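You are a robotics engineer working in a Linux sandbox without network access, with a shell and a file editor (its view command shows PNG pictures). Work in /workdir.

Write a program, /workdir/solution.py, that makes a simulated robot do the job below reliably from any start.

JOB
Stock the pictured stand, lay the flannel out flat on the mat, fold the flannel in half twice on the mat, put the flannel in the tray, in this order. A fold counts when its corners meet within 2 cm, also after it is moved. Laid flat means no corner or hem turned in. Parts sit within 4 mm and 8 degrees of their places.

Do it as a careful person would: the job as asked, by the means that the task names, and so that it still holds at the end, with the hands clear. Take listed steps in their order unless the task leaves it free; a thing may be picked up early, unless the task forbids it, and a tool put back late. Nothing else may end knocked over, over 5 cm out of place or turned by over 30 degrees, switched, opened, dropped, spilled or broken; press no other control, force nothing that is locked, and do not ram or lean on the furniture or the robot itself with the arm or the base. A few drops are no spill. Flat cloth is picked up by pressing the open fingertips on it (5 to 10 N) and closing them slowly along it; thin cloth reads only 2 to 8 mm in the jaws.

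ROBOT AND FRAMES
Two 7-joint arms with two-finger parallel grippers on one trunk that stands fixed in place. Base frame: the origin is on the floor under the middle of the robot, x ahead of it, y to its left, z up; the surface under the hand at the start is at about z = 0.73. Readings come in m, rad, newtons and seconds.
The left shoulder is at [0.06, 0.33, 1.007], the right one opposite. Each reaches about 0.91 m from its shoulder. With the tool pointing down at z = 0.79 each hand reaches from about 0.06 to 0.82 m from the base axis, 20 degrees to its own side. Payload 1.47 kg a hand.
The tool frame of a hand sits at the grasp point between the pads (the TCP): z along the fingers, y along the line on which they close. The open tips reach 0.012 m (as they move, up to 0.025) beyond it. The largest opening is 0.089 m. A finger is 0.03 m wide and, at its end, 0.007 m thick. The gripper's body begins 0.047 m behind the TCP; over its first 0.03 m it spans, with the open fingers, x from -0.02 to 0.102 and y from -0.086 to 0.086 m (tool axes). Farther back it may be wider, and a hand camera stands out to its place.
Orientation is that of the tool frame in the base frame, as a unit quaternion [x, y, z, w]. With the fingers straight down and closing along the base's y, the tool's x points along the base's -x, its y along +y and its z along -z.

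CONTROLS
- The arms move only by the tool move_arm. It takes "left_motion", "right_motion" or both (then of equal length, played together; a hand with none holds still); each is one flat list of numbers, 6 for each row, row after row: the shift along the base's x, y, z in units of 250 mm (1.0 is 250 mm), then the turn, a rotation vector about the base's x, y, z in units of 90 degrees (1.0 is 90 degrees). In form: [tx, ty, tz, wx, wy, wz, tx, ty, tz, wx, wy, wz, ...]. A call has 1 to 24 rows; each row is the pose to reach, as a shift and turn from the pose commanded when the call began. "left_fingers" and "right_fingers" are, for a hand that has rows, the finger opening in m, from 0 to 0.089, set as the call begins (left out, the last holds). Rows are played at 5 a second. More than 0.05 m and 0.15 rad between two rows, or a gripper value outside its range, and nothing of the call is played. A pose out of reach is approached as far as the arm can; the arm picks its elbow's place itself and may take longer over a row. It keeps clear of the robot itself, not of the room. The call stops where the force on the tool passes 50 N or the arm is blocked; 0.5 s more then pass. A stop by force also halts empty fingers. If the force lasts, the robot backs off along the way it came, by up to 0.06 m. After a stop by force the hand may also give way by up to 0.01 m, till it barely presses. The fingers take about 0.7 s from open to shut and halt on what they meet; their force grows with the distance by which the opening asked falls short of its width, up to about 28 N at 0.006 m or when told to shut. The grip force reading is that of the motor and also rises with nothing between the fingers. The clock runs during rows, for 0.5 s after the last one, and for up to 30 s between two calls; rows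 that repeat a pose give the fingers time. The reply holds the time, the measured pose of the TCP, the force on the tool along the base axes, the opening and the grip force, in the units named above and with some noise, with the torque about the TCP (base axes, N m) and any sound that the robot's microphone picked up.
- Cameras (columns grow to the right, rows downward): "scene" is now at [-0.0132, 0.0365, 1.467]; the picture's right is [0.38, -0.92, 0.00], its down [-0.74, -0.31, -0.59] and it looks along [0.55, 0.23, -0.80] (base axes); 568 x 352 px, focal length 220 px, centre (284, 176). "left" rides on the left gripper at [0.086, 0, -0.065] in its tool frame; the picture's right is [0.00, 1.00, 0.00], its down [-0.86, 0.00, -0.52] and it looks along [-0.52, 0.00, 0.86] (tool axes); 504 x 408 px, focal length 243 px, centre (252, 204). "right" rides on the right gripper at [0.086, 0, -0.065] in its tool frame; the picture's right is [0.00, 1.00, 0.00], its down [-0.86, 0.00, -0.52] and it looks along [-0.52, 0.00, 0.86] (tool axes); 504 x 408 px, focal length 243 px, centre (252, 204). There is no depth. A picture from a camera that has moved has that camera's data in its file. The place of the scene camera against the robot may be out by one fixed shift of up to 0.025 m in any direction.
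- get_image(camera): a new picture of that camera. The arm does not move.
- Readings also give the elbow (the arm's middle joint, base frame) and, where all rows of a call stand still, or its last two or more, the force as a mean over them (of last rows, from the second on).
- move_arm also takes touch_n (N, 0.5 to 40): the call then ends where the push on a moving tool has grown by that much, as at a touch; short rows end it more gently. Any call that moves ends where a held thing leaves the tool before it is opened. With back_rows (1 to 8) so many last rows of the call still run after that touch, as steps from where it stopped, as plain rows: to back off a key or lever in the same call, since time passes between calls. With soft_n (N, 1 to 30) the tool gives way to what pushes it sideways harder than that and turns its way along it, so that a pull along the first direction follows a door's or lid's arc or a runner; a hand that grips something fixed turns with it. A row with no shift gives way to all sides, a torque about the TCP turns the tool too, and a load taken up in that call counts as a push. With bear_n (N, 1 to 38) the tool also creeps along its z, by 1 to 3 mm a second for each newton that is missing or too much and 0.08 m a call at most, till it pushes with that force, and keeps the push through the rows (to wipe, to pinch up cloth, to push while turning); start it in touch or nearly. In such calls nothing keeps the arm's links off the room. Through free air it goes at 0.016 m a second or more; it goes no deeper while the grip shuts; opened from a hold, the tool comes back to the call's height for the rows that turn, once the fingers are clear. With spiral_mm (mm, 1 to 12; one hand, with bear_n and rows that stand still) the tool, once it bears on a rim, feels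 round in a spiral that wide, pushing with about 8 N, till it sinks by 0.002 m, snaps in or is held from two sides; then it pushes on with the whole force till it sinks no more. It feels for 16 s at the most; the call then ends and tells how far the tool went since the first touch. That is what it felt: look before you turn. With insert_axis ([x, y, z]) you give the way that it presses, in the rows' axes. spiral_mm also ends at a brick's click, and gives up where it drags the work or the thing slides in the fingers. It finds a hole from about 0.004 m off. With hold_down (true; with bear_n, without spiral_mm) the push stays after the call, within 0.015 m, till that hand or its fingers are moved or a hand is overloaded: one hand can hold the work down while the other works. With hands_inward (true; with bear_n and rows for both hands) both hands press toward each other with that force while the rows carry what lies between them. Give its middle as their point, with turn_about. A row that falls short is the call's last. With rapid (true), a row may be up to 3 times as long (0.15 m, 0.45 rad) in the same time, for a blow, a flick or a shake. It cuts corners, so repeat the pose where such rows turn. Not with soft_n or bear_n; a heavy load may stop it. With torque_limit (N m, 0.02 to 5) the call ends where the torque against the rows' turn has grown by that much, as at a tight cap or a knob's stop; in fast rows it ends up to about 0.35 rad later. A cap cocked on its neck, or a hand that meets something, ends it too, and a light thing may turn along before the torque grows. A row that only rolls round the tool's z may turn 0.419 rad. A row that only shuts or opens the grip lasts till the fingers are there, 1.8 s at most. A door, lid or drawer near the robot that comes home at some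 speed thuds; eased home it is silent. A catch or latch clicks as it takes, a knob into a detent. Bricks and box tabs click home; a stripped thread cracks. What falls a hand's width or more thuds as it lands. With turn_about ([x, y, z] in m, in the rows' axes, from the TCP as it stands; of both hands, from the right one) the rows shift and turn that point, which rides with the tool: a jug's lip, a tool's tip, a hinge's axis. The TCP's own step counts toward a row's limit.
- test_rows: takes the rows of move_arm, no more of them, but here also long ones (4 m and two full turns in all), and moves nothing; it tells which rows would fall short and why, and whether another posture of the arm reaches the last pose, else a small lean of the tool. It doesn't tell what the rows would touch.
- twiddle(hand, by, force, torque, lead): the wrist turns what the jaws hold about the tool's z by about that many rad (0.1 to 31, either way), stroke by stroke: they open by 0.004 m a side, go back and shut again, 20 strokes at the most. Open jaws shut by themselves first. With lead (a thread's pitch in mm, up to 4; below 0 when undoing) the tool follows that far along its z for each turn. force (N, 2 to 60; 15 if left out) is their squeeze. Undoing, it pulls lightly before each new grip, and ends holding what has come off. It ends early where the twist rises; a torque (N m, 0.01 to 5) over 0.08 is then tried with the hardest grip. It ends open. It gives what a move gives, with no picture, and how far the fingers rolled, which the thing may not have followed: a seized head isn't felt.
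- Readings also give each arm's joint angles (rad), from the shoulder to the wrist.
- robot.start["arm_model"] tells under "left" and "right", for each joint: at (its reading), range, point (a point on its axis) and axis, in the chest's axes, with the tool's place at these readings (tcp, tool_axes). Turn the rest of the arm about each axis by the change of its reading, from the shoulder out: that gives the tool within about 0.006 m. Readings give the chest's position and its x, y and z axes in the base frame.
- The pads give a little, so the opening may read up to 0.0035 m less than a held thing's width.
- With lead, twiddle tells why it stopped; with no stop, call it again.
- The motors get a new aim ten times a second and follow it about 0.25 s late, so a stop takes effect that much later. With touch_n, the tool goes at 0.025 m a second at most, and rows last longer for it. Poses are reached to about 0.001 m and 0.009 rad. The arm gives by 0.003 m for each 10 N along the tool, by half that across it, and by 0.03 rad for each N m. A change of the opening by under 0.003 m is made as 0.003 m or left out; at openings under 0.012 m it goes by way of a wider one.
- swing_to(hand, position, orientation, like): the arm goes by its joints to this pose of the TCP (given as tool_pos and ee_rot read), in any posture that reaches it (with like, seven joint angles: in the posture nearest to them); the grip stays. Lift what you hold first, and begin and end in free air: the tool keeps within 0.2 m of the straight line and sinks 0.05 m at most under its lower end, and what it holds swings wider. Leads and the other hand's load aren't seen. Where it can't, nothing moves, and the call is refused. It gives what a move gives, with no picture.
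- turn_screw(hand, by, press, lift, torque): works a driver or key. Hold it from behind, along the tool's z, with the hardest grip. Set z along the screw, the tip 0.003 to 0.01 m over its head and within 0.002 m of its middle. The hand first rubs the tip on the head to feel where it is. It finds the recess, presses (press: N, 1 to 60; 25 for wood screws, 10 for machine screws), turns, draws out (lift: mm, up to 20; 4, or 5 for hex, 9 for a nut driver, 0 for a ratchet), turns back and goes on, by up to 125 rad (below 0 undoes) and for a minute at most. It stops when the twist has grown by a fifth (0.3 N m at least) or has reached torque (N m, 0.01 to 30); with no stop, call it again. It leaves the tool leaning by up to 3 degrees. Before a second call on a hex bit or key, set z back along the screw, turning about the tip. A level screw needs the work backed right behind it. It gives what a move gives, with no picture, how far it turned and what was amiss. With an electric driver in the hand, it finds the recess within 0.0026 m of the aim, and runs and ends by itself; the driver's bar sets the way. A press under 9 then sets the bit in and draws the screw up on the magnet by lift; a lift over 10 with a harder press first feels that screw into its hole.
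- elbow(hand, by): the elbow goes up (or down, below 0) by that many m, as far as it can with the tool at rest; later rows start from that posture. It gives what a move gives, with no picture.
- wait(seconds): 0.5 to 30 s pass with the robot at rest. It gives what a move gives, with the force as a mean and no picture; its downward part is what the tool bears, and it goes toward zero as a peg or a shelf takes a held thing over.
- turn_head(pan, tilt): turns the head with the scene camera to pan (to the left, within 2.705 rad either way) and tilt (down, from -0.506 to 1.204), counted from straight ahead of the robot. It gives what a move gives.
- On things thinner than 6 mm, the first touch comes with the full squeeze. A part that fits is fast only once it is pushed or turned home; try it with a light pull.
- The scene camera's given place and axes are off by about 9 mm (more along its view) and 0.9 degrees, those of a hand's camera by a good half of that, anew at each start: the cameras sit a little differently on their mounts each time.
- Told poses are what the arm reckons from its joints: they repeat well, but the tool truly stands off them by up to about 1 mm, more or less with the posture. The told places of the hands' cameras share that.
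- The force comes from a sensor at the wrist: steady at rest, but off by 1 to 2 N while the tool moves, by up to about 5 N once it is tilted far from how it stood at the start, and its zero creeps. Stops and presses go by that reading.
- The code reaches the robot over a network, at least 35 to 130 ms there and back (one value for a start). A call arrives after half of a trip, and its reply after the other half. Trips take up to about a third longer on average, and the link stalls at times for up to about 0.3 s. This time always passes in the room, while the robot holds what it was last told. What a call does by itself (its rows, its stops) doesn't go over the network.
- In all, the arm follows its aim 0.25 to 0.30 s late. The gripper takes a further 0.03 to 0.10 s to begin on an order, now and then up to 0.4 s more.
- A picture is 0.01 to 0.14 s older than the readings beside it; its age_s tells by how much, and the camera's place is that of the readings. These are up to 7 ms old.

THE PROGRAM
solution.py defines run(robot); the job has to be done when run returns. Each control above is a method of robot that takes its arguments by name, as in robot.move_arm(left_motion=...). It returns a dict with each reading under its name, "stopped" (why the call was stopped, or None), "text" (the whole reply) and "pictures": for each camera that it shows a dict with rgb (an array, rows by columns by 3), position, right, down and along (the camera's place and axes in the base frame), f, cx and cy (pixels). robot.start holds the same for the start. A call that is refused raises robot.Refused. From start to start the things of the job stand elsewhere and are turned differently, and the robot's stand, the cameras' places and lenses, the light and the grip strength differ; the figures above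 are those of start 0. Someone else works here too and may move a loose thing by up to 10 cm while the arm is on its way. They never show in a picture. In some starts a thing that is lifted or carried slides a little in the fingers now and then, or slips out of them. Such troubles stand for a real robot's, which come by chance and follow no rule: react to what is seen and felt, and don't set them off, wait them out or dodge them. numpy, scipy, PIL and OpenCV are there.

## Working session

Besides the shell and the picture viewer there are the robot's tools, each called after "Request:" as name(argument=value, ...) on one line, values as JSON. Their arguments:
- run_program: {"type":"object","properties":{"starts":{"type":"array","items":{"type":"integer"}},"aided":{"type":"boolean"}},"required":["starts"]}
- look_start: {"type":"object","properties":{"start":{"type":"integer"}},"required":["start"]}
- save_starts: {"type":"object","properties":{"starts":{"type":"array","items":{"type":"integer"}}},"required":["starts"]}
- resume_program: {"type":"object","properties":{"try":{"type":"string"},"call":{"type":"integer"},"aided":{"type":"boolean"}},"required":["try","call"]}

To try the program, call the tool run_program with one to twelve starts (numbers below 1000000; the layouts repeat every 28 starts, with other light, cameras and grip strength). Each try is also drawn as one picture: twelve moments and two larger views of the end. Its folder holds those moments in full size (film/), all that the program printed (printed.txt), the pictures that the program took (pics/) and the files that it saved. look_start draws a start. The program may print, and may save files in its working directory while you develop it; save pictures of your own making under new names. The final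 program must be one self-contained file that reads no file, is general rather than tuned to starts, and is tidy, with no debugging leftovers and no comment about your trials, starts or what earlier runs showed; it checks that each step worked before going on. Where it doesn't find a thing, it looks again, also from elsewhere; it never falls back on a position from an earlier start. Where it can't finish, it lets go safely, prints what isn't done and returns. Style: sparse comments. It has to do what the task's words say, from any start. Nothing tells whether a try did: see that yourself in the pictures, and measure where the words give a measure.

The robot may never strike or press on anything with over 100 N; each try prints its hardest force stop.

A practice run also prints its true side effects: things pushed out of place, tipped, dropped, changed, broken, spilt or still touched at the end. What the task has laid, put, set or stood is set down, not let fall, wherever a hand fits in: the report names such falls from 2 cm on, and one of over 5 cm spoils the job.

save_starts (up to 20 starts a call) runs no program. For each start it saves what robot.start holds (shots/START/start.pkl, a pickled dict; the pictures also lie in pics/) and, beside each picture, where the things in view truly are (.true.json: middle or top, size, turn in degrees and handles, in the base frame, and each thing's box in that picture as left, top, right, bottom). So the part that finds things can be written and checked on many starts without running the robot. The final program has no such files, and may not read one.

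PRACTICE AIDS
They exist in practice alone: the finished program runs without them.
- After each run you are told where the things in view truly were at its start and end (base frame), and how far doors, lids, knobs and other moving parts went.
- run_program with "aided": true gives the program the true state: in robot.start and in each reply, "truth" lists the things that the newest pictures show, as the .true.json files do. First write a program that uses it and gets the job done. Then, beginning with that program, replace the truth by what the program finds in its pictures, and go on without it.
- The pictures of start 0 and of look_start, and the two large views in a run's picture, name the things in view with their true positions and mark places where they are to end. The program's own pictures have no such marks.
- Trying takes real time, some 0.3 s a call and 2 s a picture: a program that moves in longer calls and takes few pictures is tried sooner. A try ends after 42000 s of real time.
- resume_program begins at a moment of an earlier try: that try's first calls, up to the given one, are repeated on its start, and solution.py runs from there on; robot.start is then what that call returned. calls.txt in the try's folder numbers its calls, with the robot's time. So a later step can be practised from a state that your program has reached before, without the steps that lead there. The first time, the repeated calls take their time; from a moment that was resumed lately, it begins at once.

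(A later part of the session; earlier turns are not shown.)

```bash
cd /workdir; sed -n 200,262p src/50_cloth.py; cat src/40_outline.py; cat src/90_main.py
```

```text
            if wider:
                self.rig.stay([pinch.hand for pinch in trying], 2, fingers=trying[0].bite.gap)
            if self.close(trying, self.press(trying)):
                return True
        return False

    def take_layers(self, crease, hems):
        """Pinches two layers at their open hems. Lifting their crease first raises one arch in both."""
        rig = self.rig
        lowest = 0.036 if rig.gap(crease.hand) > 0.003 else 0.044
        for higher, gap in ((0, hems.bite.gap), (0.01, 0.036), (0.02, 0.034)):
            rig.move({crease.hand: [Pose.by_point(vec(crease.held, TABLE + lowest + higher), crease.yaw)]}, step=0.008, rest=2)
            rig.stay(hems.hand, 1, fingers=gap)
            pinch = hems.with_bite(gap=gap)
            if self.close([pinch], self.press([pinch])) and 0.0041 < rig.gap(hems.hand) < 0.0075:
                return self.holds()
            self.undo(pinch)
        return False

    def undo(self, pinch):
        """Lets go of a ridge and spreads it again under the opening fingers."""
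        rig, hand, bite = self.rig, pinch.hand, pinch.bite
        self.holding.pop(hand, None)
        rig.go(hand, pinch.pose(TABLE + bite.top + 0.006), step=0.008, rest=1)
        rig.stay(hand, 2, fingers=bite.gathered)
        if self.press([pinch]):
            for opening in np.linspace(bite.gathered, bite.gap + 0.006, 3)[1:]:
                rig.stay(hand, 1, fingers=opening, bear_n=bite.press)
        rig.go(hand, pinch.pose(TABLE + 0.035), step=0.008, rest=1)
        dbg_look(self, "undone", [hand])

    def take_both(self, pair, outline):
        """Pinches with both hands, if the flannel still lies as outlined. Returns whether both hold it."""
        self.bench.park("left")
        if not (self.hover(pair["right"]) and self.hover(pair["left"]) and outline.unmoved([self.rig.look(hand) for hand in HANDS])):
            return False
        if pair["right"].bite.rise:
            return self.take_sheet([pair["left"]]) and self.take_layers(pair["left"], pair["right"])
        return self.take_sheet(pair.values())

    def carry(self, stops, way, step, rest=0, **options):
        """Takes the held cloth through stops. Returns whether all went well."""
        done = self.rig.move(self.routes(stops, way)[0], step=step, rest=rest, **options)
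        if not done and self.rig.bumped():
            self.bench.bumps += 1
        return self.holds() and (done or "touch_n" in options)

    def release(self, way, sweep=0.0):
        """Opens the hands and lifts them; with a sweep, the rear fingers first stroke the pinched hem flat."""
        rig, hands = self.rig, sorted(self.holding)
        ends = {hand: Stop(self.tips(hand)[:2], self.tips(hand)[2] - TABLE, rig.aim[hand].yaw) for hand in hands}
        middle = np.mean([end.place for end in ends.values()], 0)
        rig.stay(hands, 2, fingers=0.028)
        self.holding = {}
        strokes = [([(0.005, 0), (0.5 * sweep, -0.004), (sweep, -0.004)], 0.006)] if sweep else []
        for path, step in strokes + [([(sweep + 0.004, 0.012), (sweep + 0.012, 0.05)], 0.014)]:
            self.carry({hand: [Stop(end.place + way * ahead + 0.16 * min(ahead, sweep) * unit(end.place - middle), end.height + up, end.yaw)
                               for ahead, up in path] for hand, end in ends.items()}, way, step, rest=1)

    def let_go(self):
        """Sets down whatever cloth the hands still hold; what hangs from them is trailed over the mat toward the robot."""
        self.holds()
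        for hand in set(HANDS) - set(self.holding):

# ---------------------------------------------------------------- seeing the flannel

Tip = namedtuple("Tip", "p index angle ways")


def purple(view):
    """Above 0 where a pixel has the flannel's colour."""
    _, red, green = view.tones.transpose(2, 0, 1)
    return np.minimum(red - green - 0.4, 3 * np.minimum(-green - 0.1, red + 0.03))


def crossing(first, second):
    """Where the lines through two runs of points cross."""
    normals = [np.linalg.svd(points - points.mean(0))[2][1] for points in (first, second)]
    return np.linalg.lstsq(normals, [normal @ points.mean(0) for normal, points in zip(normals, (first, second))], rcond=None)[0]


class Outline:
    """The flannel's outline on the table as one picture shows it, counter-clockwise."""
    STEP = 0.002

    def __init__(self, view, middle, size, height):
        self.view, self.plan = view, Plan(middle, size, 0.0012, TABLE + height)
        image, seen = self.plan.draw(view, purple(view))
        labels, count = ndimage.label(ndimage.binary_opening((image > 0) & seen, iterations=1))
        sizes = np.bincount(labels.ravel(), minlength=2)[1:]
        self.mask = ndimage.binary_fill_holes(labels == np.argmax(sizes) + 1)
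        self.area, self.tips = self.mask.sum() * self.plan.cell ** 2, []
        self.found = self.whole = self.area > 0.0008
        if self.found:
            self.trace(cv2.distanceTransform(np.pad(seen[1:-1, 1:-1], 1).astype(np.uint8), cv2.DIST_L2, 3) * self.plan.cell)

    def trace(self, margin):
        pixels = max(cv2.findContours(self.mask.astype(np.uint8), cv2.RETR_EXTERNAL, cv2.CHAIN_APPROX_NONE)[0], key=len)[:, 0]
        points = ndimage.gaussian_filter1d(self.plan.place(pixels), 1.0, axis=0, mode="wrap")
        points = points if cv2.contourArea(points.astype(np.float32), True) > 0 else points[::-1]
        run = vec(0, np.cumsum(norm(np.roll(points, -1, 0) - points)))
        self.points = np.column_stack([np.interp(np.arange(0, run[-1], self.STEP), run, vec(column, column[0])) for column in points.T])
        self.inside = self.plan.places[self.mask][::7]
        self.middle = self.inside.mean(0)
        open_view = sample(margin, self.plan.pixel(self.points)[None])[0] > 0.005
        self.whole = open_view.all()
        ahead, behind = (np.roll(self.points, -k, 0) - self.points for k in (14, -14))
        angles = (angle_of(behind.T) - angle_of(ahead.T)) % (2 * PI)
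        sharpest = (angles == ndimage.minimum_filter1d(angles, 15, mode="wrap")) & ndimage.minimum_filter1d(open_view, 15, mode="wrap")
        self.tips = [self.tip_at(index, angles[index]) for index in np.flatnonzero(sharpest & (angles < 2.5))]

    def tip_at(self, index, angle):
        legs = {side: self.points[(index + side * np.arange(3, 18)) % len(self.points)] for side in (1, -1)}
        p, sharp = self.points[index], crossing(*legs.values())
        p = sharp if norm(sharp - p) < 0.005 else p
        return Tip(p, index, angle, {side: unit(leg[6:].mean(0) - p) for side, leg in legs.items()})

    def covers(self, place):
        return sample(self.mask.astype(np.uint8), self.plan.pixel(place)[None, None])[0, 0] > 0

    @cached_property
    def box(self):
        """The corners of the smallest rectangle round the outline: near left, near right, far right, far left."""
        corners = cv2.boxPoints(cv2.minAreaRect(self.points.astype(np.float32))).astype(float)
        corners = corners[np.argsort(angle_of((corners - self.middle).T))]
        return np.roll(corners, -np.argmax([unit(corners[k] - corners[(k + 1) % 4]) @ heading(1.4) for k in range(4)]), 0)

    @cached_property
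    def corners(self):
        return np.array([self.tip_at(np.argmin(norm(self.points - corner)), PI / 2).p for corner in self.box])

    @property
    def size(self):
        """The width and the length of that rectangle, as the robot faces it."""
        return norm(self.box[1:3] - self.box[:2])

    def unevenness(self):
        """By how much the outline falls short of the flat flannel's, in m."""
        sides, diagonals = norm(np.roll(self.corners, -1, 0) - self.corners), norm(self.corners[:2] - self.corners[2:])
        return max(SIDE - sides.min(), 1.414 * SIDE - diagonals.mean(), SIDE - self.area / SIDE)

    def is_folded(self, width, length):
        """Whether it is a rectangle of this size; layers that do not meet make it larger by half as much as they miss."""
        excess = self.size - [width, length] - 0.004
        return (-0.012 < excess).all() and (excess < [0.009, 0.016 if length > width else 0.008]).all() and self.area > 0.9 * self.size.prod()

    def nearest(self, place, toward):
        """Where the line from a place toward another crosses the outline."""
        way = unit(toward - place)
        return place + way * ((self.points[np.argmin(norm(self.points - place))] - place) @ way)

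    def outermost(self, place, way):
        """The point of the outline near a place that sticks out most along a way."""
        offsets = self.points - place
        return self.points[np.argmax(offsets @ way - 8 * norm(offsets) ** 2)]

    def unmoved(self, views):
        """Whether new pictures show each side of the outline where it was."""
        ahead = np.roll(self.points, -4, 0) - np.roll(self.points, 4, 0)
        inward = 0.008 * left_of(ahead.T).T / norm(ahead)[:, None]
        seen, agrees = np.zeros((2, len(ahead)), bool)
        for view in views:
            inner, outer = (view.project(np.insert(self.points + side * inward, 2, self.plan.z, 1)) for side in (1, -1))
            shown = view.shows(inner) & view.shows(outer)
            seen |= shown
            agrees |= shown & (sample(purple(view), inner[None])[0] > 0) & (sample(purple(view), outer[None])[0] < 0)
        sides = [seen & (inward @ unit(a - b) > 0.006) for a, b in zip(self.box, np.roll(self.box, 1, 0))]
        dbg("unmoved", [(side.sum(), agrees[side].sum()) for side in sides])
        return all(agrees[side].mean() > 0.4 for side in sides if side.sum() > 20)

    def tip_near(self, place, into):
        """The nearest tip from which the cloth lies the way into; None if there is none."""
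        tips = [tip for tip in self.tips if norm(tip.p - place) < 0.03 and tip.angle < 2.2 and unit(tip.ways[1] + tip.ways[-1]) @ unit(into) > 0.6]
        return min(tips, key=lambda tip: norm(tip.p - place)).p if tips else None

    def hems(self):
        """Pairs of tips that may be the two ends of a hem, the likeliest first, each with a cost."""
        found, count, spread = [], len(self.points), rises(self.area / SIDE ** 2, 0.35, 0.7)
        for a, b in itertools.permutations(self.tips, 2):
            length = norm(b.p - a.p)
            if (b.index - a.index) % count < 0.55 * count and 0.1 < length < SIDE + 0.02:
                outside = np.mean((self.inside - a.p) @ left_of(unit(b.p - a.p)) < -0.004)
                blunt = sum(2 * rises(tip.angle, 1.7, 2.5) + 0.8 * abs(tip.angle - 0.6 - spread) for tip in (a, b))
                found.append((blunt + 14 * outside + abs(SIDE - length) * (4 + 14 * spread) + 25 * max(0, 0.16 - length), a, b))
        return sorted(found, key=lambda hem: hem[0])


# ---------------------------------------------------------------- the job

def run(robot):
    bench = Bench(Rig(robot))
    try:
        bench.survey()
    except Exception as trouble:
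        print(f"Neither the stand nor the flannel is done: {trouble}.")
        return
    for worker, undone in ((Stocker(bench), "The stand is not fully stocked"), (Folder(bench), "The flannel is not folded and in the tray")):
        try:
            worker.run()
        except Exception as trouble:
            print(f"{undone}: {trouble}.")
            dbg(__import__("traceback").format_exc()[-900:])
            bench.bumps = 0
            with contextlib.suppress(Trouble, robot.Refused):
                worker.let_go()
    with contextlib.suppress(Trouble, robot.Refused):
        for hand in HANDS:
            bench.park(hand)
```

```bash
cd /workdir; cat src/10_core.py src/28_bench.py
```

```text
"""Stocks the polishing stand, then spreads the flannel, folds it twice and lays it in the tray."""
import contextlib
import copy
import itertools
from collections import namedtuple
from functools import cached_property, lru_cache

import cv2
import numpy as np
from scipy import ndimage
from scipy.optimize import least_squares
from scipy.spatial import cKDTree
from scipy.spatial.transform import Rotation as Rot

PI = np.pi
UP = np.array([0.0, 0.0, 1.0])
TABLE = 0.73
BOARD_TOP = TABLE + 0.01
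TRAY_FLOOR = TABLE + 0.004
SIDE = 0.335
OPEN = 0.089
HANDS = ("left", "right")
SHOULDER = {"left": np.array([0.06, 0.33, 1.007]), "right": np.array([0.06, -0.33, 1.007])}
CAMERA_MOUNT = np.array([0.086, 0.0, -0.065])
CAMERA_AXES = np.array([[0, 1, 0], [-0.855, 0, -0.519], [-0.519, 0, 0.855]]).T
POINTING_DOWN = Rot.from_quat([0, 1, 0, 0])


class Trouble(Exception):
    """A step could not be done."""


def vec(*parts):
    return np.hstack(parts).astype(float)


def norm(v):
    return np.linalg.norm(v, axis=-1)


def unit(v):
    return np.asarray(v, float) / max(np.linalg.norm(v), 1e-9)


def heading(angle):
    return np.array([np.cos(angle), np.sin(angle)])


def angle_of(v):
    return np.arctan2(v[1], v[0])


def left_of(v):
    return np.array([-v[1], v[0]])


def wrap(angle, about=0.0, period=2 * PI):
    return (angle - about + period / 2) % period - period / 2 + about


def turned(yaw):
    return Rot.from_rotvec(yaw * UP)


def rises(values, low, high):
    return np.clip((values - low) / (high - low), 0, 1)


def grid(*axes):
    return np.array(list(itertools.product(*axes)), float)


# ---------------------------------------------------------------- the hands

def tip_reach(gap):
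    """How far the fingertips stand beyond the TCP; they swing on an arc."""
    return float(np.interp(gap, [0, 0.02, 0.035, 0.05, 0.07, OPEN], [0.0255, 0.0257, 0.025, 0.0235, 0.019, 0.012]))


def finger_points(gap, side, reach):
    return np.vstack([grid((-0.015, 0, 0.015), side * (gap / 2 + vec(0, 0.007 + 0.45 * back)), [reach - back])
                      for back in np.linspace(0, reach + 0.047, 7)])


@lru_cache(maxsize=None)
def hand_points(gap, shut_to):
    """Points all over a hand whose fingers close from one opening to another."""
    body = grid(np.linspace(-0.02, 0.02, 3), np.linspace(-0.086, 0.086, 9), (-0.047, -0.077))
    camera = grid(np.linspace(0.04, 0.102, 4), np.linspace(-0.03, 0.03, 4), (-0.047, -0.09))
    wrist = np.array([vec((0.052 if z < 0.2 else 0.06) * heading(a), -z) for a in np.arange(12) * PI / 6 for z in np.arange(0.09, 0.42, 0.04)])
    return np.vstack([body, camera, wrist] + [finger_points(gap, side, tip_reach(shut_to)) for side in (-1, 1)])


class Pose:
    """A tool pose: place, yaw (not wrapped) and lean (the level way in which the fingers point, in rad)."""

    def __init__(self, p, yaw, lean=(0.0, 0.0)):
        self.p, self.yaw, self.lean = np.array(p, float), float(yaw), np.array(lean, float)

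    @staticmethod
    def of(p, rot, near_yaw):
        z = rot.apply(UP)
        lean = unit(z[:2]) * np.arctan2(norm(z[:2]), -z[2])
        x = (Pose.tilt(lean).inv() * rot).apply([1, 0, 0])
        return Pose(p, wrap(angle_of(-x), near_yaw), lean)

    @staticmethod
    def tilt(lean):
        return Rot.from_rotvec([lean[1], -lean[0], 0.0])

    @staticmethod
    def by_point(place, yaw, lean=(0.0, 0.0), point=(0.0, 0.0, 0.0255)):
        """The pose that brings a point of the tool (the shut fingertips, if none is named) to a place."""
        pose = Pose(place, yaw, lean)
        return pose.moved(-pose.rot.apply(point))

    @cached_property
    def rot(self):
        return Pose.tilt(self.lean) * turned(self.yaw) * POINTING_DOWN

    def point(self, local):
        return self.p + self.rot.apply(local)

    def moved(self, shift):
        return Pose(self.p + shift, self.yaw, self.lean)

    def at_height(self, z):
        return Pose(vec(self.p[:2], z), self.yaw, self.lean)

    def backed(self, distance):
        return Pose(self.point(-distance * UP), self.yaw, self.lean)

    def toward(self, other, share):
        return Pose(self.p + share * (other.p - self.p), self.yaw + share * (other.yaw - self.yaw),
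                    self.lean + share * (other.lean - self.lean))


def azimuth(hand, p):
    return angle_of(np.asarray(p)[:2] - SHOULDER[hand][:2])


def wrist_slack(hand, pose):
    """How far the last joint is from its end stop, in rad; the stop is where the camera faces the shoulder."""
    turn = pose.yaw - azimuth(hand, pose.point([0, 0, -0.25]))
    return min(-0.09 - turn, turn + 6.19)


def reach_slack(hand, pose):
    """How much farther the arm could stretch, in m."""
    axis = pose.rot.apply(UP)
    flange = pose.p - 0.247 * axis - SHOULDER[hand]
    across = flange - axis * (flange @ axis)
    return 0.64 - norm(flange - 0.076 * unit(across))


def within_reach(hand, pose):
    return wrist_slack(hand, pose) > 0.3 and reach_slack(hand, pose) > 0.005


def other_hand(hand):
    return HANDS[hand == "left"]


def apart(first, second):
    """The room between the two hands at these poses."""
    a, b = (pose.point(hand_points(0.05, 0)) for pose in (first, second))
    return cKDTree(a).query(b)[0].min()


def viewpoint(target, height, yaw, slant=0.0):
    """The pose whose camera is height above the target and sees it clear of the fingers, slant off the plumb line."""
    ahead = heading(yaw)
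    eye = vec(np.asarray(target)[:2] - ahead * height * np.tan(slant), TABLE + height)
    return Pose.by_point(eye, yaw, ahead * (slant - 0.3), CAMERA_MOUNT)


class Rig:
    """The robot, with the poses last commanded and the corrections of the hand cameras' mounts."""

    def __init__(self, robot):
        self.robot, self.now, self.sounds = robot, robot.start, ""
        self.aim = {hand: self.pose(hand) for hand in HANDS}
        self.mount = {hand: np.zeros(6) for hand in HANDS}

    def pose(self, hand):
        p, wrist = np.array(self.now[hand + "_tool_pos"]), self.now[hand + "_joint angles"][6]
        near_yaw = azimuth(hand, p) - PI + (wrist if hand == "left" else -wrist)
        return Pose.of(p, Rot.from_quat(self.now[hand + "_ee_rot"]), near_yaw)

    def force(self, hand):
        return np.array(self.now.get(hand + "_mean force", self.now[hand + "_wrist_force"]))

    def gap(self, hand):
        return self.now[hand + "_finger_gap"]

    def bumped(self):
        return "leant on" in self.now["text"] or "was blocked" in self.now["text"]

    def rows(self, hand, poses):
        start = self.aim[hand]
        back = start.rot.inv()
        return [float(x) for q in poses for x in vec((q.p - start.p) / 0.25, (q.rot * back).as_rotvec() / (PI / 2))]

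    def play(self, tracks, fingers=None, **options):
        """Plays a pose a row for each hand. Returns whether all rows ran to their end."""
        count = len(next(iter(tracks.values())))
        for first in range(0, count, 24):
            part = {hand: track[first:first + 24] for hand, track in tracks.items()}
            call = {hand + "_motion": self.rows(hand, poses) for hand, poses in part.items()}
            if fingers is not None and first == 0:
                call.update({hand + "_fingers": float(np.clip(fingers, 0, OPEN)) for hand in part})
            self.now = self.robot.move_arm(**call, **options)
            self.sounds += "".join(text for text in self.now["text"].splitlines() if text.startswith("heard"))
            whole = not self.now["stopped"] and "out of reach" not in self.now["text"]
            for hand, poses in part.items():
                rested = len(poses) > 1 and poses[-1] is poses[-2] and norm(self.force(hand)) < 2.5
                self.aim[hand] = poses[-1] if whole and not options and not rested else self.pose(hand)
            if not whole:
                return False
        return True

    def tracks(self, routes, step, rest):
        """Cuts routes (waypoints for each hand, None to stay) into rows of at most step metres."""
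        tracks = {hand: [self.aim[hand]] for hand in routes}
        for goals in zip(*routes.values()):
            legs = [(track[-1], goal or track[-1]) for track, goal in zip(tracks.values(), goals)]
            size = max(max(norm(b.p - a.p) / step, np.hypot(b.yaw - a.yaw, norm(b.lean - a.lean)) / 0.13) for a, b in legs)
            count = max(1, int(np.ceil(size)))
            for track, (a, b) in zip(tracks.values(), legs):
                track += [a.toward(b, (k + 1) / count) for k in range(count)]
        return {hand: track[1:] + track[-1:] * rest for hand, track in tracks.items()}

    def move(self, routes, step=0.04, fingers=None, rest=0, **options):
        return self.play(self.tracks(routes, step, rest), fingers, **options)

    def go(self, hand, *route, **options):
        return self.move({hand: route}, **options)

    def stay(self, hands, rows=1, fingers=None, **options):
        hands = [hands] if isinstance(hands, str) else hands
        return self.play({hand: [self.aim[hand]] * rows for hand in hands}, fingers, **options)

    def settle(self, hand, pose, step=0.02):
        """Goes to a pose and works off what the arm misses it by."""
        for _ in range(3):
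            if not self.go(hand, pose, step=step, rest=2):
                return False
            there = self.pose(hand)
            if norm(there.p - pose.p) < 0.0004 and (there.rot * pose.rot.inv()).magnitude() < 0.005:
                break
        return True

    def can_play(self, routes):
        """Asks the robot whether the arms could follow these routes."""
        tracks = self.tracks(routes, 0.2, 0)
        count = len(next(iter(tracks.values())))
        picks = np.unique(np.linspace(0, count - 1, min(count, 24)).round().astype(int))
        reply = self.robot.test_rows(**{hand + "_motion": self.rows(hand, [track[k] for k in picks])
                                        for hand, track in tracks.items()})
        return "every row is in reach" in reply["text"]

    def swing(self, hand, pose):
        """Goes to a pose in free air by the joints, ending with the elbow up."""
        sign, bearing = (-1 if hand == "left" else 1), azimuth(hand, pose.p)
        like = [sign * bearing, 0.0, 0.0, 1.8, 0.0, 1.3, -sign * (pose.yaw - bearing + PI)]
        try:
            self.now = self.robot.swing_to(hand=hand, position=pose.p.tolist(), orientation=pose.rot.as_quat().tolist(),
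                                           like=[float(angle) for angle in like])
        except self.robot.Refused:
            return False
        self.aim[hand] = pose
        return self.stay(hand, 2)

    def raise_elbow(self, hand):
        """Gets an elbow that has sunk toward the other arm out of its way."""
        aside = left_of(heading(azimuth(hand, self.aim[hand].p))) @ (self.now[hand + "_elbow"] - SHOULDER[hand])[:2]
        if aside * np.sign(SHOULDER[hand][1]) < -0.05:
            with contextlib.suppress(self.robot.Refused):
                self.now = self.robot.elbow(hand=hand, by=0.1)
            dbg("elbow", hand, aside, self.now[hand + "_elbow"], self.now[hand + "_joint angles"])

    def look(self, hand):
        picture = self.robot.get_image(camera=hand)["pictures"][hand]
        return View(picture, self.mount[hand], self.gap(hand))


# ---------------------------------------------------------------- the work bench

class Bench:
    """What is known to stand on the table, and moves that keep clear of it."""

    def __init__(self, rig):
        self.rig, self.things, self.bumps = rig, {}, 0
        self.wall, self.lowest = np.inf, TABLE

    def __getitem__(self, shape):
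        return self.things[shape]

    def note(self, thing):
        self.things[thing.shape] = thing
        return thing

    def room(self, points, skip=(), floor=TABLE + 0.001):
        """How far points keep from all things but those skipped, beyond the berth that each needs."""
        rooms = [thing.distance(points).min() - shape.berth for shape, thing in self.things.items() if shape not in skip and shape is not MAT]
        sill = 0.055 * (points[:, 2] > TABLE + 0.3)
        return min(rooms + [points[:, 2].min() - floor, self.wall - (points[:, 1] + sill).max()])

    def hand_room(self, pose, gap=OPEN, shut_to=None, **options):
        return self.room(pose.point(hand_points(round(gap, 3), round(gap if shut_to is None else shut_to, 3))), **options)

    def support(self, place):
        return BOARD_TOP if self[BOARD].inset(place)[0] > 0 else TRAY_FLOOR if self[TRAY].inset(place)[0] > 0 else TABLE

    def route(self, hand, goal, load=None):
        """The lowest clear way up, over and down to a goal; load is a held thing in the tool's frame."""
        start, gap, skip = self.rig.aim[hand], self.rig.gap(hand), [load.shape] if load else []
        points = np.vstack([hand_points(round(gap, 2), 0)] + ([load.hull()] if load else []))
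        middle, other = start.toward(goal, 0.5), self.rig.aim[other_hand(hand)]
        inner = Pose(vec(0.38, np.clip(middle.p[1], -0.1, 0.55), 0), middle.yaw)
        aside = [Pose(pose.p + 0.14 * unit((pose.p - other.p) * [1, 1, 0]), pose.yaw) for pose in (start, goal)]
        berth = min(0.04, apart(start, other), apart(goal, other)) - 0.008
        for via in ([], [inner], aside):
            for z in np.arange(max(TABLE + 0.04, self.lowest), TABLE + 0.3, 0.01):
                way = [pose.at_height(max(z, pose.p[2])) for pose in [start] + via + [goal]]
                steps = [a.toward(b, share) for a, b in zip(way, way[1:]) for share in np.linspace(0, 1, 9)]
                if all(self.room(pose.point(points), skip) > (0.006 if load else 0.015) for pose in steps):
                    if all(apart(pose, other) > berth for pose in steps):
                        return way + [goal]
                    break
        return [start.at_height(max(start.p[2], TABLE + 0.2)), goal.at_height(max(goal.p[2], TABLE + 0.2)), goal]

    def travel(self, hand, goal, load=None, fingers=None):
        """Takes a hand to a goal; where the arm's posture is in the way, it swings into a new one up in the air."""
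        rig, route = self.rig, self.route(hand, goal, load)
        if not rig.can_play({hand: route}):
            here = rig.aim[hand]
            above = [pose.at_height(max(pose.p[2], TABLE + 0.18)) for pose in (here, goal)]
            inner = Pose(vec(0.4, np.clip(goal.p[1], -0.1, 0.55), TABLE + 0.2), goal.yaw)
            rig.go(hand, above[0])
            if not rig.swing(hand, inner) or not rig.can_play({hand: self.route(hand, goal, load)}):
                return False
            route = self.route(hand, goal, load)
        arrived = rig.go(hand, *route, step=0.03 if load else 0.045, fingers=fingers, rest=2)
        if not arrived and rig.bumped():
            self.back_off(hand)
        return arrived

    def back_off(self, hand):
        """Frees an arm that has met something: toward the open middle of the table and upright."""
        self.bumps += 1
        here = self.rig.pose(hand)
        away = vec(0.05 * unit(vec(0.42, 0.25) - here.p[:2]), 0.01)
        self.rig.go(hand, Pose(here.p + away, here.yaw, here.lean / 2), step=0.01, rest=2)
        if self.bumps > 4:
            raise Trouble("an arm keeps meeting something")

    def park(self, hand):
        pose = Pose((0.36, 0.52, TABLE + 0.22), -1.8) if hand == "left" else Pose((0.33, -0.17, TABLE + 0.22), -1.6)
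        if norm(self.rig.aim[hand].p - pose.p) > 0.02:
            self.travel(hand, pose)

    def unwind(self, hand):
        """Brings an arm whose shoulder has wound up back into its plain posture."""
        if abs(self.rig.now[hand + "_joint angles"][2]) > 1.1:
            pose = Pose((0.43, 0.38 if hand == "left" else -0.17, TABLE + 0.24), -1.7)
            dbg("unwind", hand, self.rig.now[hand + "_joint angles"])
            if self.travel(hand, pose):
                self.rig.swing(hand, pose)
            dbg("unwound", hand, self.rig.now[hand + "_joint angles"])

    def view_of(self, hand, target, height, yaw, slant):
        """A picture of a spot, from the wanted side or the nearest one that is free and in reach."""
        for turn, more in sorted(grid(np.arange(-3, 3.1, 0.3), (0, 0.2, 0.4)), key=lambda pair: abs(pair[0]) + 2 * pair[1]):
            pose = viewpoint(target, height, yaw + turn, slant + more)
            if within_reach(hand, pose) and self.hand_room(pose) > 0.015 and self.travel(hand, pose, fingers=OPEN):
                break
        return self.rig.look(hand)

    def find(self, search, views, hand, place):
        """Notes what a search of the pictures finds; while that is doubtful, the hand looks again from other sides."""
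        for attempt in range(4):
            thing = search(views)
            if thing.score > 0.35:
                return self.note(thing)
            views = views + [self.view_of(hand, place + 0.07 * heading(2 * attempt + k), 0.4, -0.5 - attempt - k, 0.2) for k in (0, 1.5)]
        raise Trouble(f"the {thing.shape.name} was not found")

    def survey(self):
        """Looks round with both hands, calibrates their cameras and finds everything."""
        rig, pictures = self.rig, {hand: [] for hand in HANDS}
        tours = {"left": [((0.56, 0.56), -0.3, 0.25), ((0.36, 0.58), -0.3, 0.1), ((0.46, 0.6), -1.6, 0.15),
                          ((0.39, 0.58), -3.0, 0.2), ((0.46, 0.6), -4.4, 0.3)],
                 "right": [((0.58, 0.14), 0.15, 0.5), ((0.42, -0.04), -0.3, 0.2), ((0.42, -0.1), -1.6, 0.1),
                           ((0.36, -0.05), -3.0, 0.2), ((0.44, 0.16), -4.4, 0.45)]}
        rig.move({hand: [rig.aim[hand].at_height(max(rig.aim[hand].p[2], TABLE + 0.28))] for hand in HANDS}, fingers=OPEN)
        for stops in zip(*tours.values()):
            rig.move({hand: [viewpoint(target, 0.37, yaw, slant)] for hand, (target, yaw, slant) in zip(tours, stops)}, rest=2)
            for hand in HANDS:
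                pictures[hand].append(rig.look(hand).picture)
        rig.move({"left": [Pose((0.4, 0.56, 1.0), -3.0)], "right": [Pose((0.3, -0.22, 1.0), -3.0)]})
        views = {}
        for hand, middle in (("left", (0.45, 0.5)), ("right", (0.45, 0.0))):
            rig.mount[hand] = calibrate(pictures[hand], middle)
            views[hand] = [View(picture, rig.mount[hand]) for picture in pictures[hand]]
        both = views["left"] + views["right"]
        self.find(find_leaflet, both, "left", vec(0.55, 0.2))
        self.find(find_mat, both, "left", vec(0.47, 0.2))
        for shape, hand, place, yaws in ((BOARD, "left", vec(0.45, 0.55), np.arange(-0.5, 0.5, 0.03)),
                                         (TRAY, "right", vec(0.45, -0.08), np.arange(0, PI / 2, 0.04))):
            self.find(lambda seen: find_level(shape, seen, place, yaws), views[hand], hand, place)
        self.wall = find_wall(views["left"], self[BOARD])
        self.note(find_stand(views["left"], self[BOARD].p + [0.04, 0, 0], 0.66))
        for shape in PARTS:
            self.note(find_part(shape, views["left"], self[BOARD].p, 0.62))
```

```bash
cd /workdir; cat src/45_room.py; cat dev/devtools.py dev/exp_c3.py dev/hist.py
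```

```text
# ---------------------------------------------------------------- making room on the mat

def footprint(thing):
    return thing.point(grid(np.linspace(-1, 1, 9), np.linspace(-1, 1, 9), [0]) * thing.shape.size / 2)


def shifted(thing, shift, turn):
    return Thing(thing.shape, thing.p + vec(shift, 0), turned(turn) * thing.rot)


def tray_heading(tray):
    """The one of the tray's two ways along which the wrists can lay the flannel in."""
    return wrap(tray.yaw, -0.25, PI / 2)


class Clearer:
    """Slides the tray and the leaflet off the mat, by less than would put them out of place."""
    MOST_SHIFT = 0.042

    def __init__(self, bench):
        self.bench, self.rig = bench, bench.rig

    def find_tray(self):
        bench, place = self.bench, self.bench[TRAY].p
        for attempt in range(4):
            views = [bench.view_of("right", place, 0.33 + 0.03 * attempt, yaw - attempt, 0.15) for yaw in (-1.6, -0.5)[:1 + (attempt > 0)]]
            tray = find_level(TRAY, views, place, np.arange(0, PI / 2, 0.04))
            dbg("tray", tray.score, against_truth(tray))
            if tray.score > 0.4 and norm(tray.p - place) < 0.04:
                return bench.note(tray)
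            place = tray.p if tray.score > 0.3 else place
        return bench[TRAY]

    def check_leaflet(self, goal):
        bench, front = self.bench, goal.point([-0.12, 0, 0])[:2]
        bench.park("right")
        leaflet = find_leaflet([bench.view_of("left", front + [0, y], 0.34, -PI / 2, 0.1) for y in (-0.08, 0.08)], goal)
        dbg("leaflet", leaflet.score, against_truth(leaflet), leaflet.p, leaflet.yaw, "goal", goal.p, goal.yaw)
        if leaflet.score > 0.35:
            bench.note(leaflet)

    def tray_goal(self, tray):
        """Where the tray is least in the way and well turned; None if it is good enough where it is."""
        def cost(place):
            hull = footprint(place)
            crowding = max(0, self.bench[MAT].inset(hull).max()) + max(0, 0.01 - self.bench[LEAFLET].distance(hull).min())
            return crowding + 0.2 * max(0, abs(tray_heading(place) + 0.25) - 0.4)

        goals = [(shifted(tray, (0, -shift), turn), 0.1 * shift + 0.01 * abs(turn))
                 for shift, turn in grid(np.linspace(0, self.MOST_SHIFT, 5), np.linspace(-0.4, 0.4, 17))]
        goal = min(goals, key=lambda option: cost(option[0]) + option[1])[0]
        return goal if cost(goal) < cost(tray) - 0.012 else None

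    def slide_tray(self, tray, goal):
        """Takes the tray by its rim and slides it."""
        rig, bench, options = self.rig, self.bench, []
        for side, flip in grid(np.arange(4) * PI / 2, (-PI / 2, PI / 2)):
            rim = vec(heading(side) * (TRAY.size[0] / 2 - 0.003), -0.001)
            yaw = wrap(tray.yaw + side + flip, azimuth("right", tray.point(rim)) - PI)
            poses = [Pose.by_point(place.point(rim), yaw + wrap(place.yaw - tray.yaw)) for place in (tray, goal)]
            if all(within_reach("right", pose) and bench.hand_room(pose, 0.04, 0, skip=[TRAY]) > 0 for pose in poses):
                options.append((heading(tray.yaw + side) @ [0.3, 1] + 0.1 * abs(yaw - rig.aim["right"].yaw), poses))
        if not options:
            return
        start, end = min(options, key=lambda option: option[0])[1]
        if not bench.travel("right", start.moved(0.04 * UP), fingers=0.035):
            return
        seen = fit(tray, [rig.look("right")], (6, 4, 3, 2), LEVEL)
        dbg("tray again", seen.score, seen.p - tray.p, "goal", goal.p - tray.p, goal.yaw - tray.yaw)
        if seen.score > 0.3 and norm(seen.p - tray.p) < 0.008 and rig.go("right", start, step=0.005, rest=1, touch_n=6):
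            rig.stay("right", 2, fingers=0.014)
            rig.stay("right", 2, fingers=0)
            dbg("tray grip", rig.gap("right"), rig.force("right"))
            if rig.gap("right") > 0.001:
                rig.go("right", end, step=0.004, rest=2, touch_n=15)
            dbg("tray slid", rig.gap("right"), rig.force("right"), rig.pose("right").p - end.p)
            rig.stay("right", 3, fingers=0.03)
        rig.go("right", rig.pose("right").moved(0.05 * UP), step=0.02, rest=1)

    def pusher(self, hand, start, end):
        """Poses before and after a push on the leaflet's front in which only the fingertips touch it."""
        bench, way = self.bench, heading(self.bench[LEAFLET].yaw)
        body = hand_points(0.0, 0.0)[hand_points(0.0, 0.0)[:, 2] < -0.03]
        for lean, turn in sorted(grid((0.2, 0.35, 0.5), np.arange(-1.6, 1.7, 0.4)), key=lambda pair: pair[0] + 0.2 * abs(pair[1])):
            yaw = wrap(angle_of(way) + turn, azimuth(hand, start) - PI)
            tips = vec(way, 0) * (0.015 * abs(np.cos(turn)) + 0.007 * abs(np.sin(turn)))
            before, touching, after = (Pose.by_point(place - tips, yaw, lean * way) for place in (start - vec(0.02 * way, 0), start, end))
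            if within_reach(hand, before) and within_reach(hand, after) and bench.room(touching.point(body)) > 0:
                return before, after
        return None

    def push_leaflet(self):
        """Pushes the leaflet back and square with the fingertips of both hands, low on its front."""
        rig, bench, leaflet = self.rig, self.bench, self.bench[LEAFLET]
        if bench[MAT].inset(footprint(leaflet)).max() < 0.003:
            return
        turn = np.clip(-leaflet.yaw, -0.3, 0.3)
        goal = shifted(leaflet, 0.034 * heading(leaflet.yaw + turn / 2), turn)
        pushes = {hand: self.pusher(hand, *(place.point([-0.0855, side, -0.1025]) for place in (leaflet, goal)))
                  for hand, side in zip(HANDS, (0.13, -0.13))}
        dbg("pushes", [push and (push[0].p, push[0].yaw, push[0].lean) for push in pushes.values()])
        if all(pushes.values()) and all(bench.travel(hand, pushes[hand][0], fingers=0) for hand in HANDS):
            rig.move({hand: [pushes[hand][1]] for hand in HANDS}, step=0.004, rest=1, touch_n=18)
            dbg("pushed", rig.now["stopped"], rig.force("left"), rig.force("right"))
            rig.move({hand: [rig.aim[hand].moved([-0.03, 0, 0.08])] for hand in HANDS}, step=0.02)
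            self.check_leaflet(goal)

    def run(self):
        self.bench.park("left")
        for _ in range(2):
            tray = self.find_tray()
            goal = self.tray_goal(tray)
            if goal is None:
                break
            self.slide_tray(tray, goal)
            after = self.find_tray()
            if norm(after.p - tray.p) > 0.004 or abs(wrap(after.yaw - tray.yaw, 0, PI / 2)) > 0.05:
                break
        self.push_leaflet()

# ---- development only
import builtins, os, pickle, time
np.set_printoptions(precision=4, suppress=True, linewidth=200)
START = int(os.getcwd().split('start')[-1].split('_')[0]) if 'start' in os.getcwd() else 0
_log = open('log.txt', 'w') if 'runs' in os.getcwd() else None
def print(*a):
    builtins.print(*a, file=_log, flush=True)
TRUTH = {}
class Spy:
    """Logs calls and saves pictures."""
    STD = ('tool_pos', 'ee_rot', 'wrist_force', 'moment', 'finger_gap', 'finger_force', 'joint angles', 'elbow:', 'mean force', 'joints allow', 'chest', 'head pan', 'stops so far')
    def __init__(s, robot):
        s.r = robot; s.start = robot.start; s.Refused = robot.Refused; s.n = 0; s.last = robot.start; s.calls = open('trace.txt', 'w')
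        TRUTH.update({t['name']: t for t in robot.start.get('truth', [])})
    def __getattr__(s, name):
        def call(**k):
            import sys
            f = sys._getframe(1); chain = []
            while f and len(chain) < 6:
                if f.f_code.co_name not in ('play', 'move', 'go', 'stay', 'look', '<module>', '<dictcomp>', '<listcomp>'): chain.append(f.f_code.co_name)
                if f.f_code.co_name == 'run': break
                f = f.f_back
            r = getattr(s.r, name)(**k); s.n += 1
            TRUTH.update({t['name']: t for t in r.get('truth', [])})
            extra = [l for l in r['text'].split('\n') if not l.startswith('t:') and not any(x in l[:32] for x in s.STD) and l != 'taken']
            if name == 'get_image':
                p = r['pictures'][k['camera']]
                pickle.dump({**p, 'truth': {t['name']: t for t in r.get('truth', [])}, 'state': {a: b for a, b in s.last.items() if a not in ('pictures', 'truth', 'text')}, 'by': chain}, open('p%03d_%s_%s.pkl' % (s.n, k['camera'], chain[0]), 'wb'))
                line = k['camera']
            elif 't' in r:
                s.last = r
                line = 't=%.1f ' % r['t'] + str({a: b for a, b in k.items() if 'motion' not in a})
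                for h in HANDS:
                    if h + '_motion' in k or k.get('hand') == h:
                        line += ' | %s %s F%s g%s/%s J%s' % (h[0], r[h + '_tool_pos'], r.get(h + '_mean force', r[h + '_wrist_force']), r[h + '_finger_gap'], r[h + '_finger_force'], np.round(r[h + '_joint angles'], 1).tolist())
            else: line = ''
            s.calls.write('%d %s %s %s %s\n' % (s.n, '<'.join(chain[:3]), name, line, extra or '')); s.calls.flush()
            if name != 'test_rows' and any(('out of reach' in l or 'passed its limit' in l or 'blocked' in l) for l in extra): print('!!', s.n, chain[:2], str(extra)[:200])
            return r
        return call

NAMES = {'stand': 'polishing stand', 'tin': 'wax tin', 'lid': 'wax tin lid', 'block': 'buffing block', 'rouge': 'rouge bar', 'board': 'polishing board'}
def against_truth(t):
    T = TRUTH.get(NAMES.get(t.shape.name, t.shape.name))
    if not T: return ''
    return '[%s t%.1f/%d%s]' % (((t.p - T.get('centre', T.get('top'))) * 1000).round(1), np.degrees(t.tilt), T.get('tilt', 0),
                                '' if t.shape.form == 'disc' else ' y%.1f' % wrap(np.degrees(t.yaw) - T['yaw'], 0, 90))
def errors(bench):
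    return '\n'.join('%s %.2f %s' % (s.name, t.score, against_truth(t)) for s, t in bench.things.items())
def cloth_truth():
    t = TRUTH.get('flannel')
    if not t: return ''
    c = np.array(t['own_corners']); worst = 1000 * max(norm(a - b) for a in c for b in c)
    pairs = sorted(1000 * norm(c[i] - c[j]) for i in range(4) for j in range(i))[:2]
    return 'open %s top %s %s own %s' % (t['lies_open'], t['top_z'], 'ALL %.0f' % worst if worst < 90 else 'PAIRS %.0f %.0f' % tuple(pairs) if pairs[1] < 60 else '', ' '.join('%d,%d,%d' % tuple(np.round((np.array(c) - [0, 0, .73]) * 1000)) for c in t['own_corners']))
dbg = print
def dbg_look(folder, tag, hands=None):
    if not TRUTH: return
    def call():
        for h in (hands or sorted(folder.holding) or HANDS): folder.rig.look(h)
    call.__code__ = call.__code__.replace(co_name='dbg' + tag)
    call()
    print(tag, cloth_truth(), [folder.rig.pose(h).point([0, 0, .0255]) for h in sorted(folder.holding)], [folder.rig.gap(h) for h in sorted(folder.holding)])
def corner_truth(p):
    t = TRUTH.get('flannel')
    if not t: return ''
    c = np.array(t['own_corners']); k = np.argmin(norm(c[:, :2] - p))
    return 'c%d%s' % (k, np.round((c[k] - vec(p, TABLE)) * 1000).astype(int).tolist())

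_run = run
class Capped(Spy):
    def __getattr__(s, name):
        if s.last['t'] > 1100: raise Trouble('time cap')
        return Spy.__getattr__(s, name)
_survey = Bench.survey
def _told(bench):
    _survey(bench)
    print(errors(bench), '\nwall', bench.wall - bench[MAT].p[1], bench.rig.mount)
Bench.survey = _told
_stock = Stocker.run
def _stocked(self):
    _stock(self); print('STOCKED t=%.0f' % self.rig.now['t'])
Stocker.run = _stocked
def run(robot):
    spy = Capped(robot)
    _run(spy)
    builtins.print('end t=%.0f' % spy.last['t'], cloth_truth())
"""hist.py run...: one line per step: what was held, result"""
import sys,re
for r in sys.argv[1:]:
    print('==',r); held=[]; gaps=[]; out=''
    for l in open('/workdir/runs/%s/log.txt'%r):
        if l.startswith('near'): last=l.split()[1][0]+':'+re.search(r'c\d\[.*',l).group(0).replace(' ','')
        elif l.startswith('choose'): held.append('%s/%s'%(l.split()[1],''.join('FR'['False' in x] for x in re.findall(r'(True|False)',l)))); last=''
        elif l.startswith('pinch'): held.append((globals().get('last') or '')+' g'+','.join('%.1f'%(1000*float(x)) for x in re.findall(r'0\.\d+',l))); last=''
        elif l.startswith('stretched'): held.append('s%.0f'%(1000*float(l.split()[2])))
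        elif l.startswith('outline'):
            m=re.search(r'uneven ([\d.]+).*open ([\d.]+) top [\d.]+ (.*)own (.*)',l)
            out='u%.0f o%s %sz%s'%(float(m.group(1)),m.group(2),m.group(3),[int(c.split(',')[2]) for c in m.group(4).split()]) if m else l[:40].strip()
        elif l.startswith('STEP'): print(' ',' '.join(held),'=>',out,l.split('->')[1].strip()); held=[]
        elif l.startswith(('!!','The ','Neither')): held.append('['+l.strip()[:50]+']')
```

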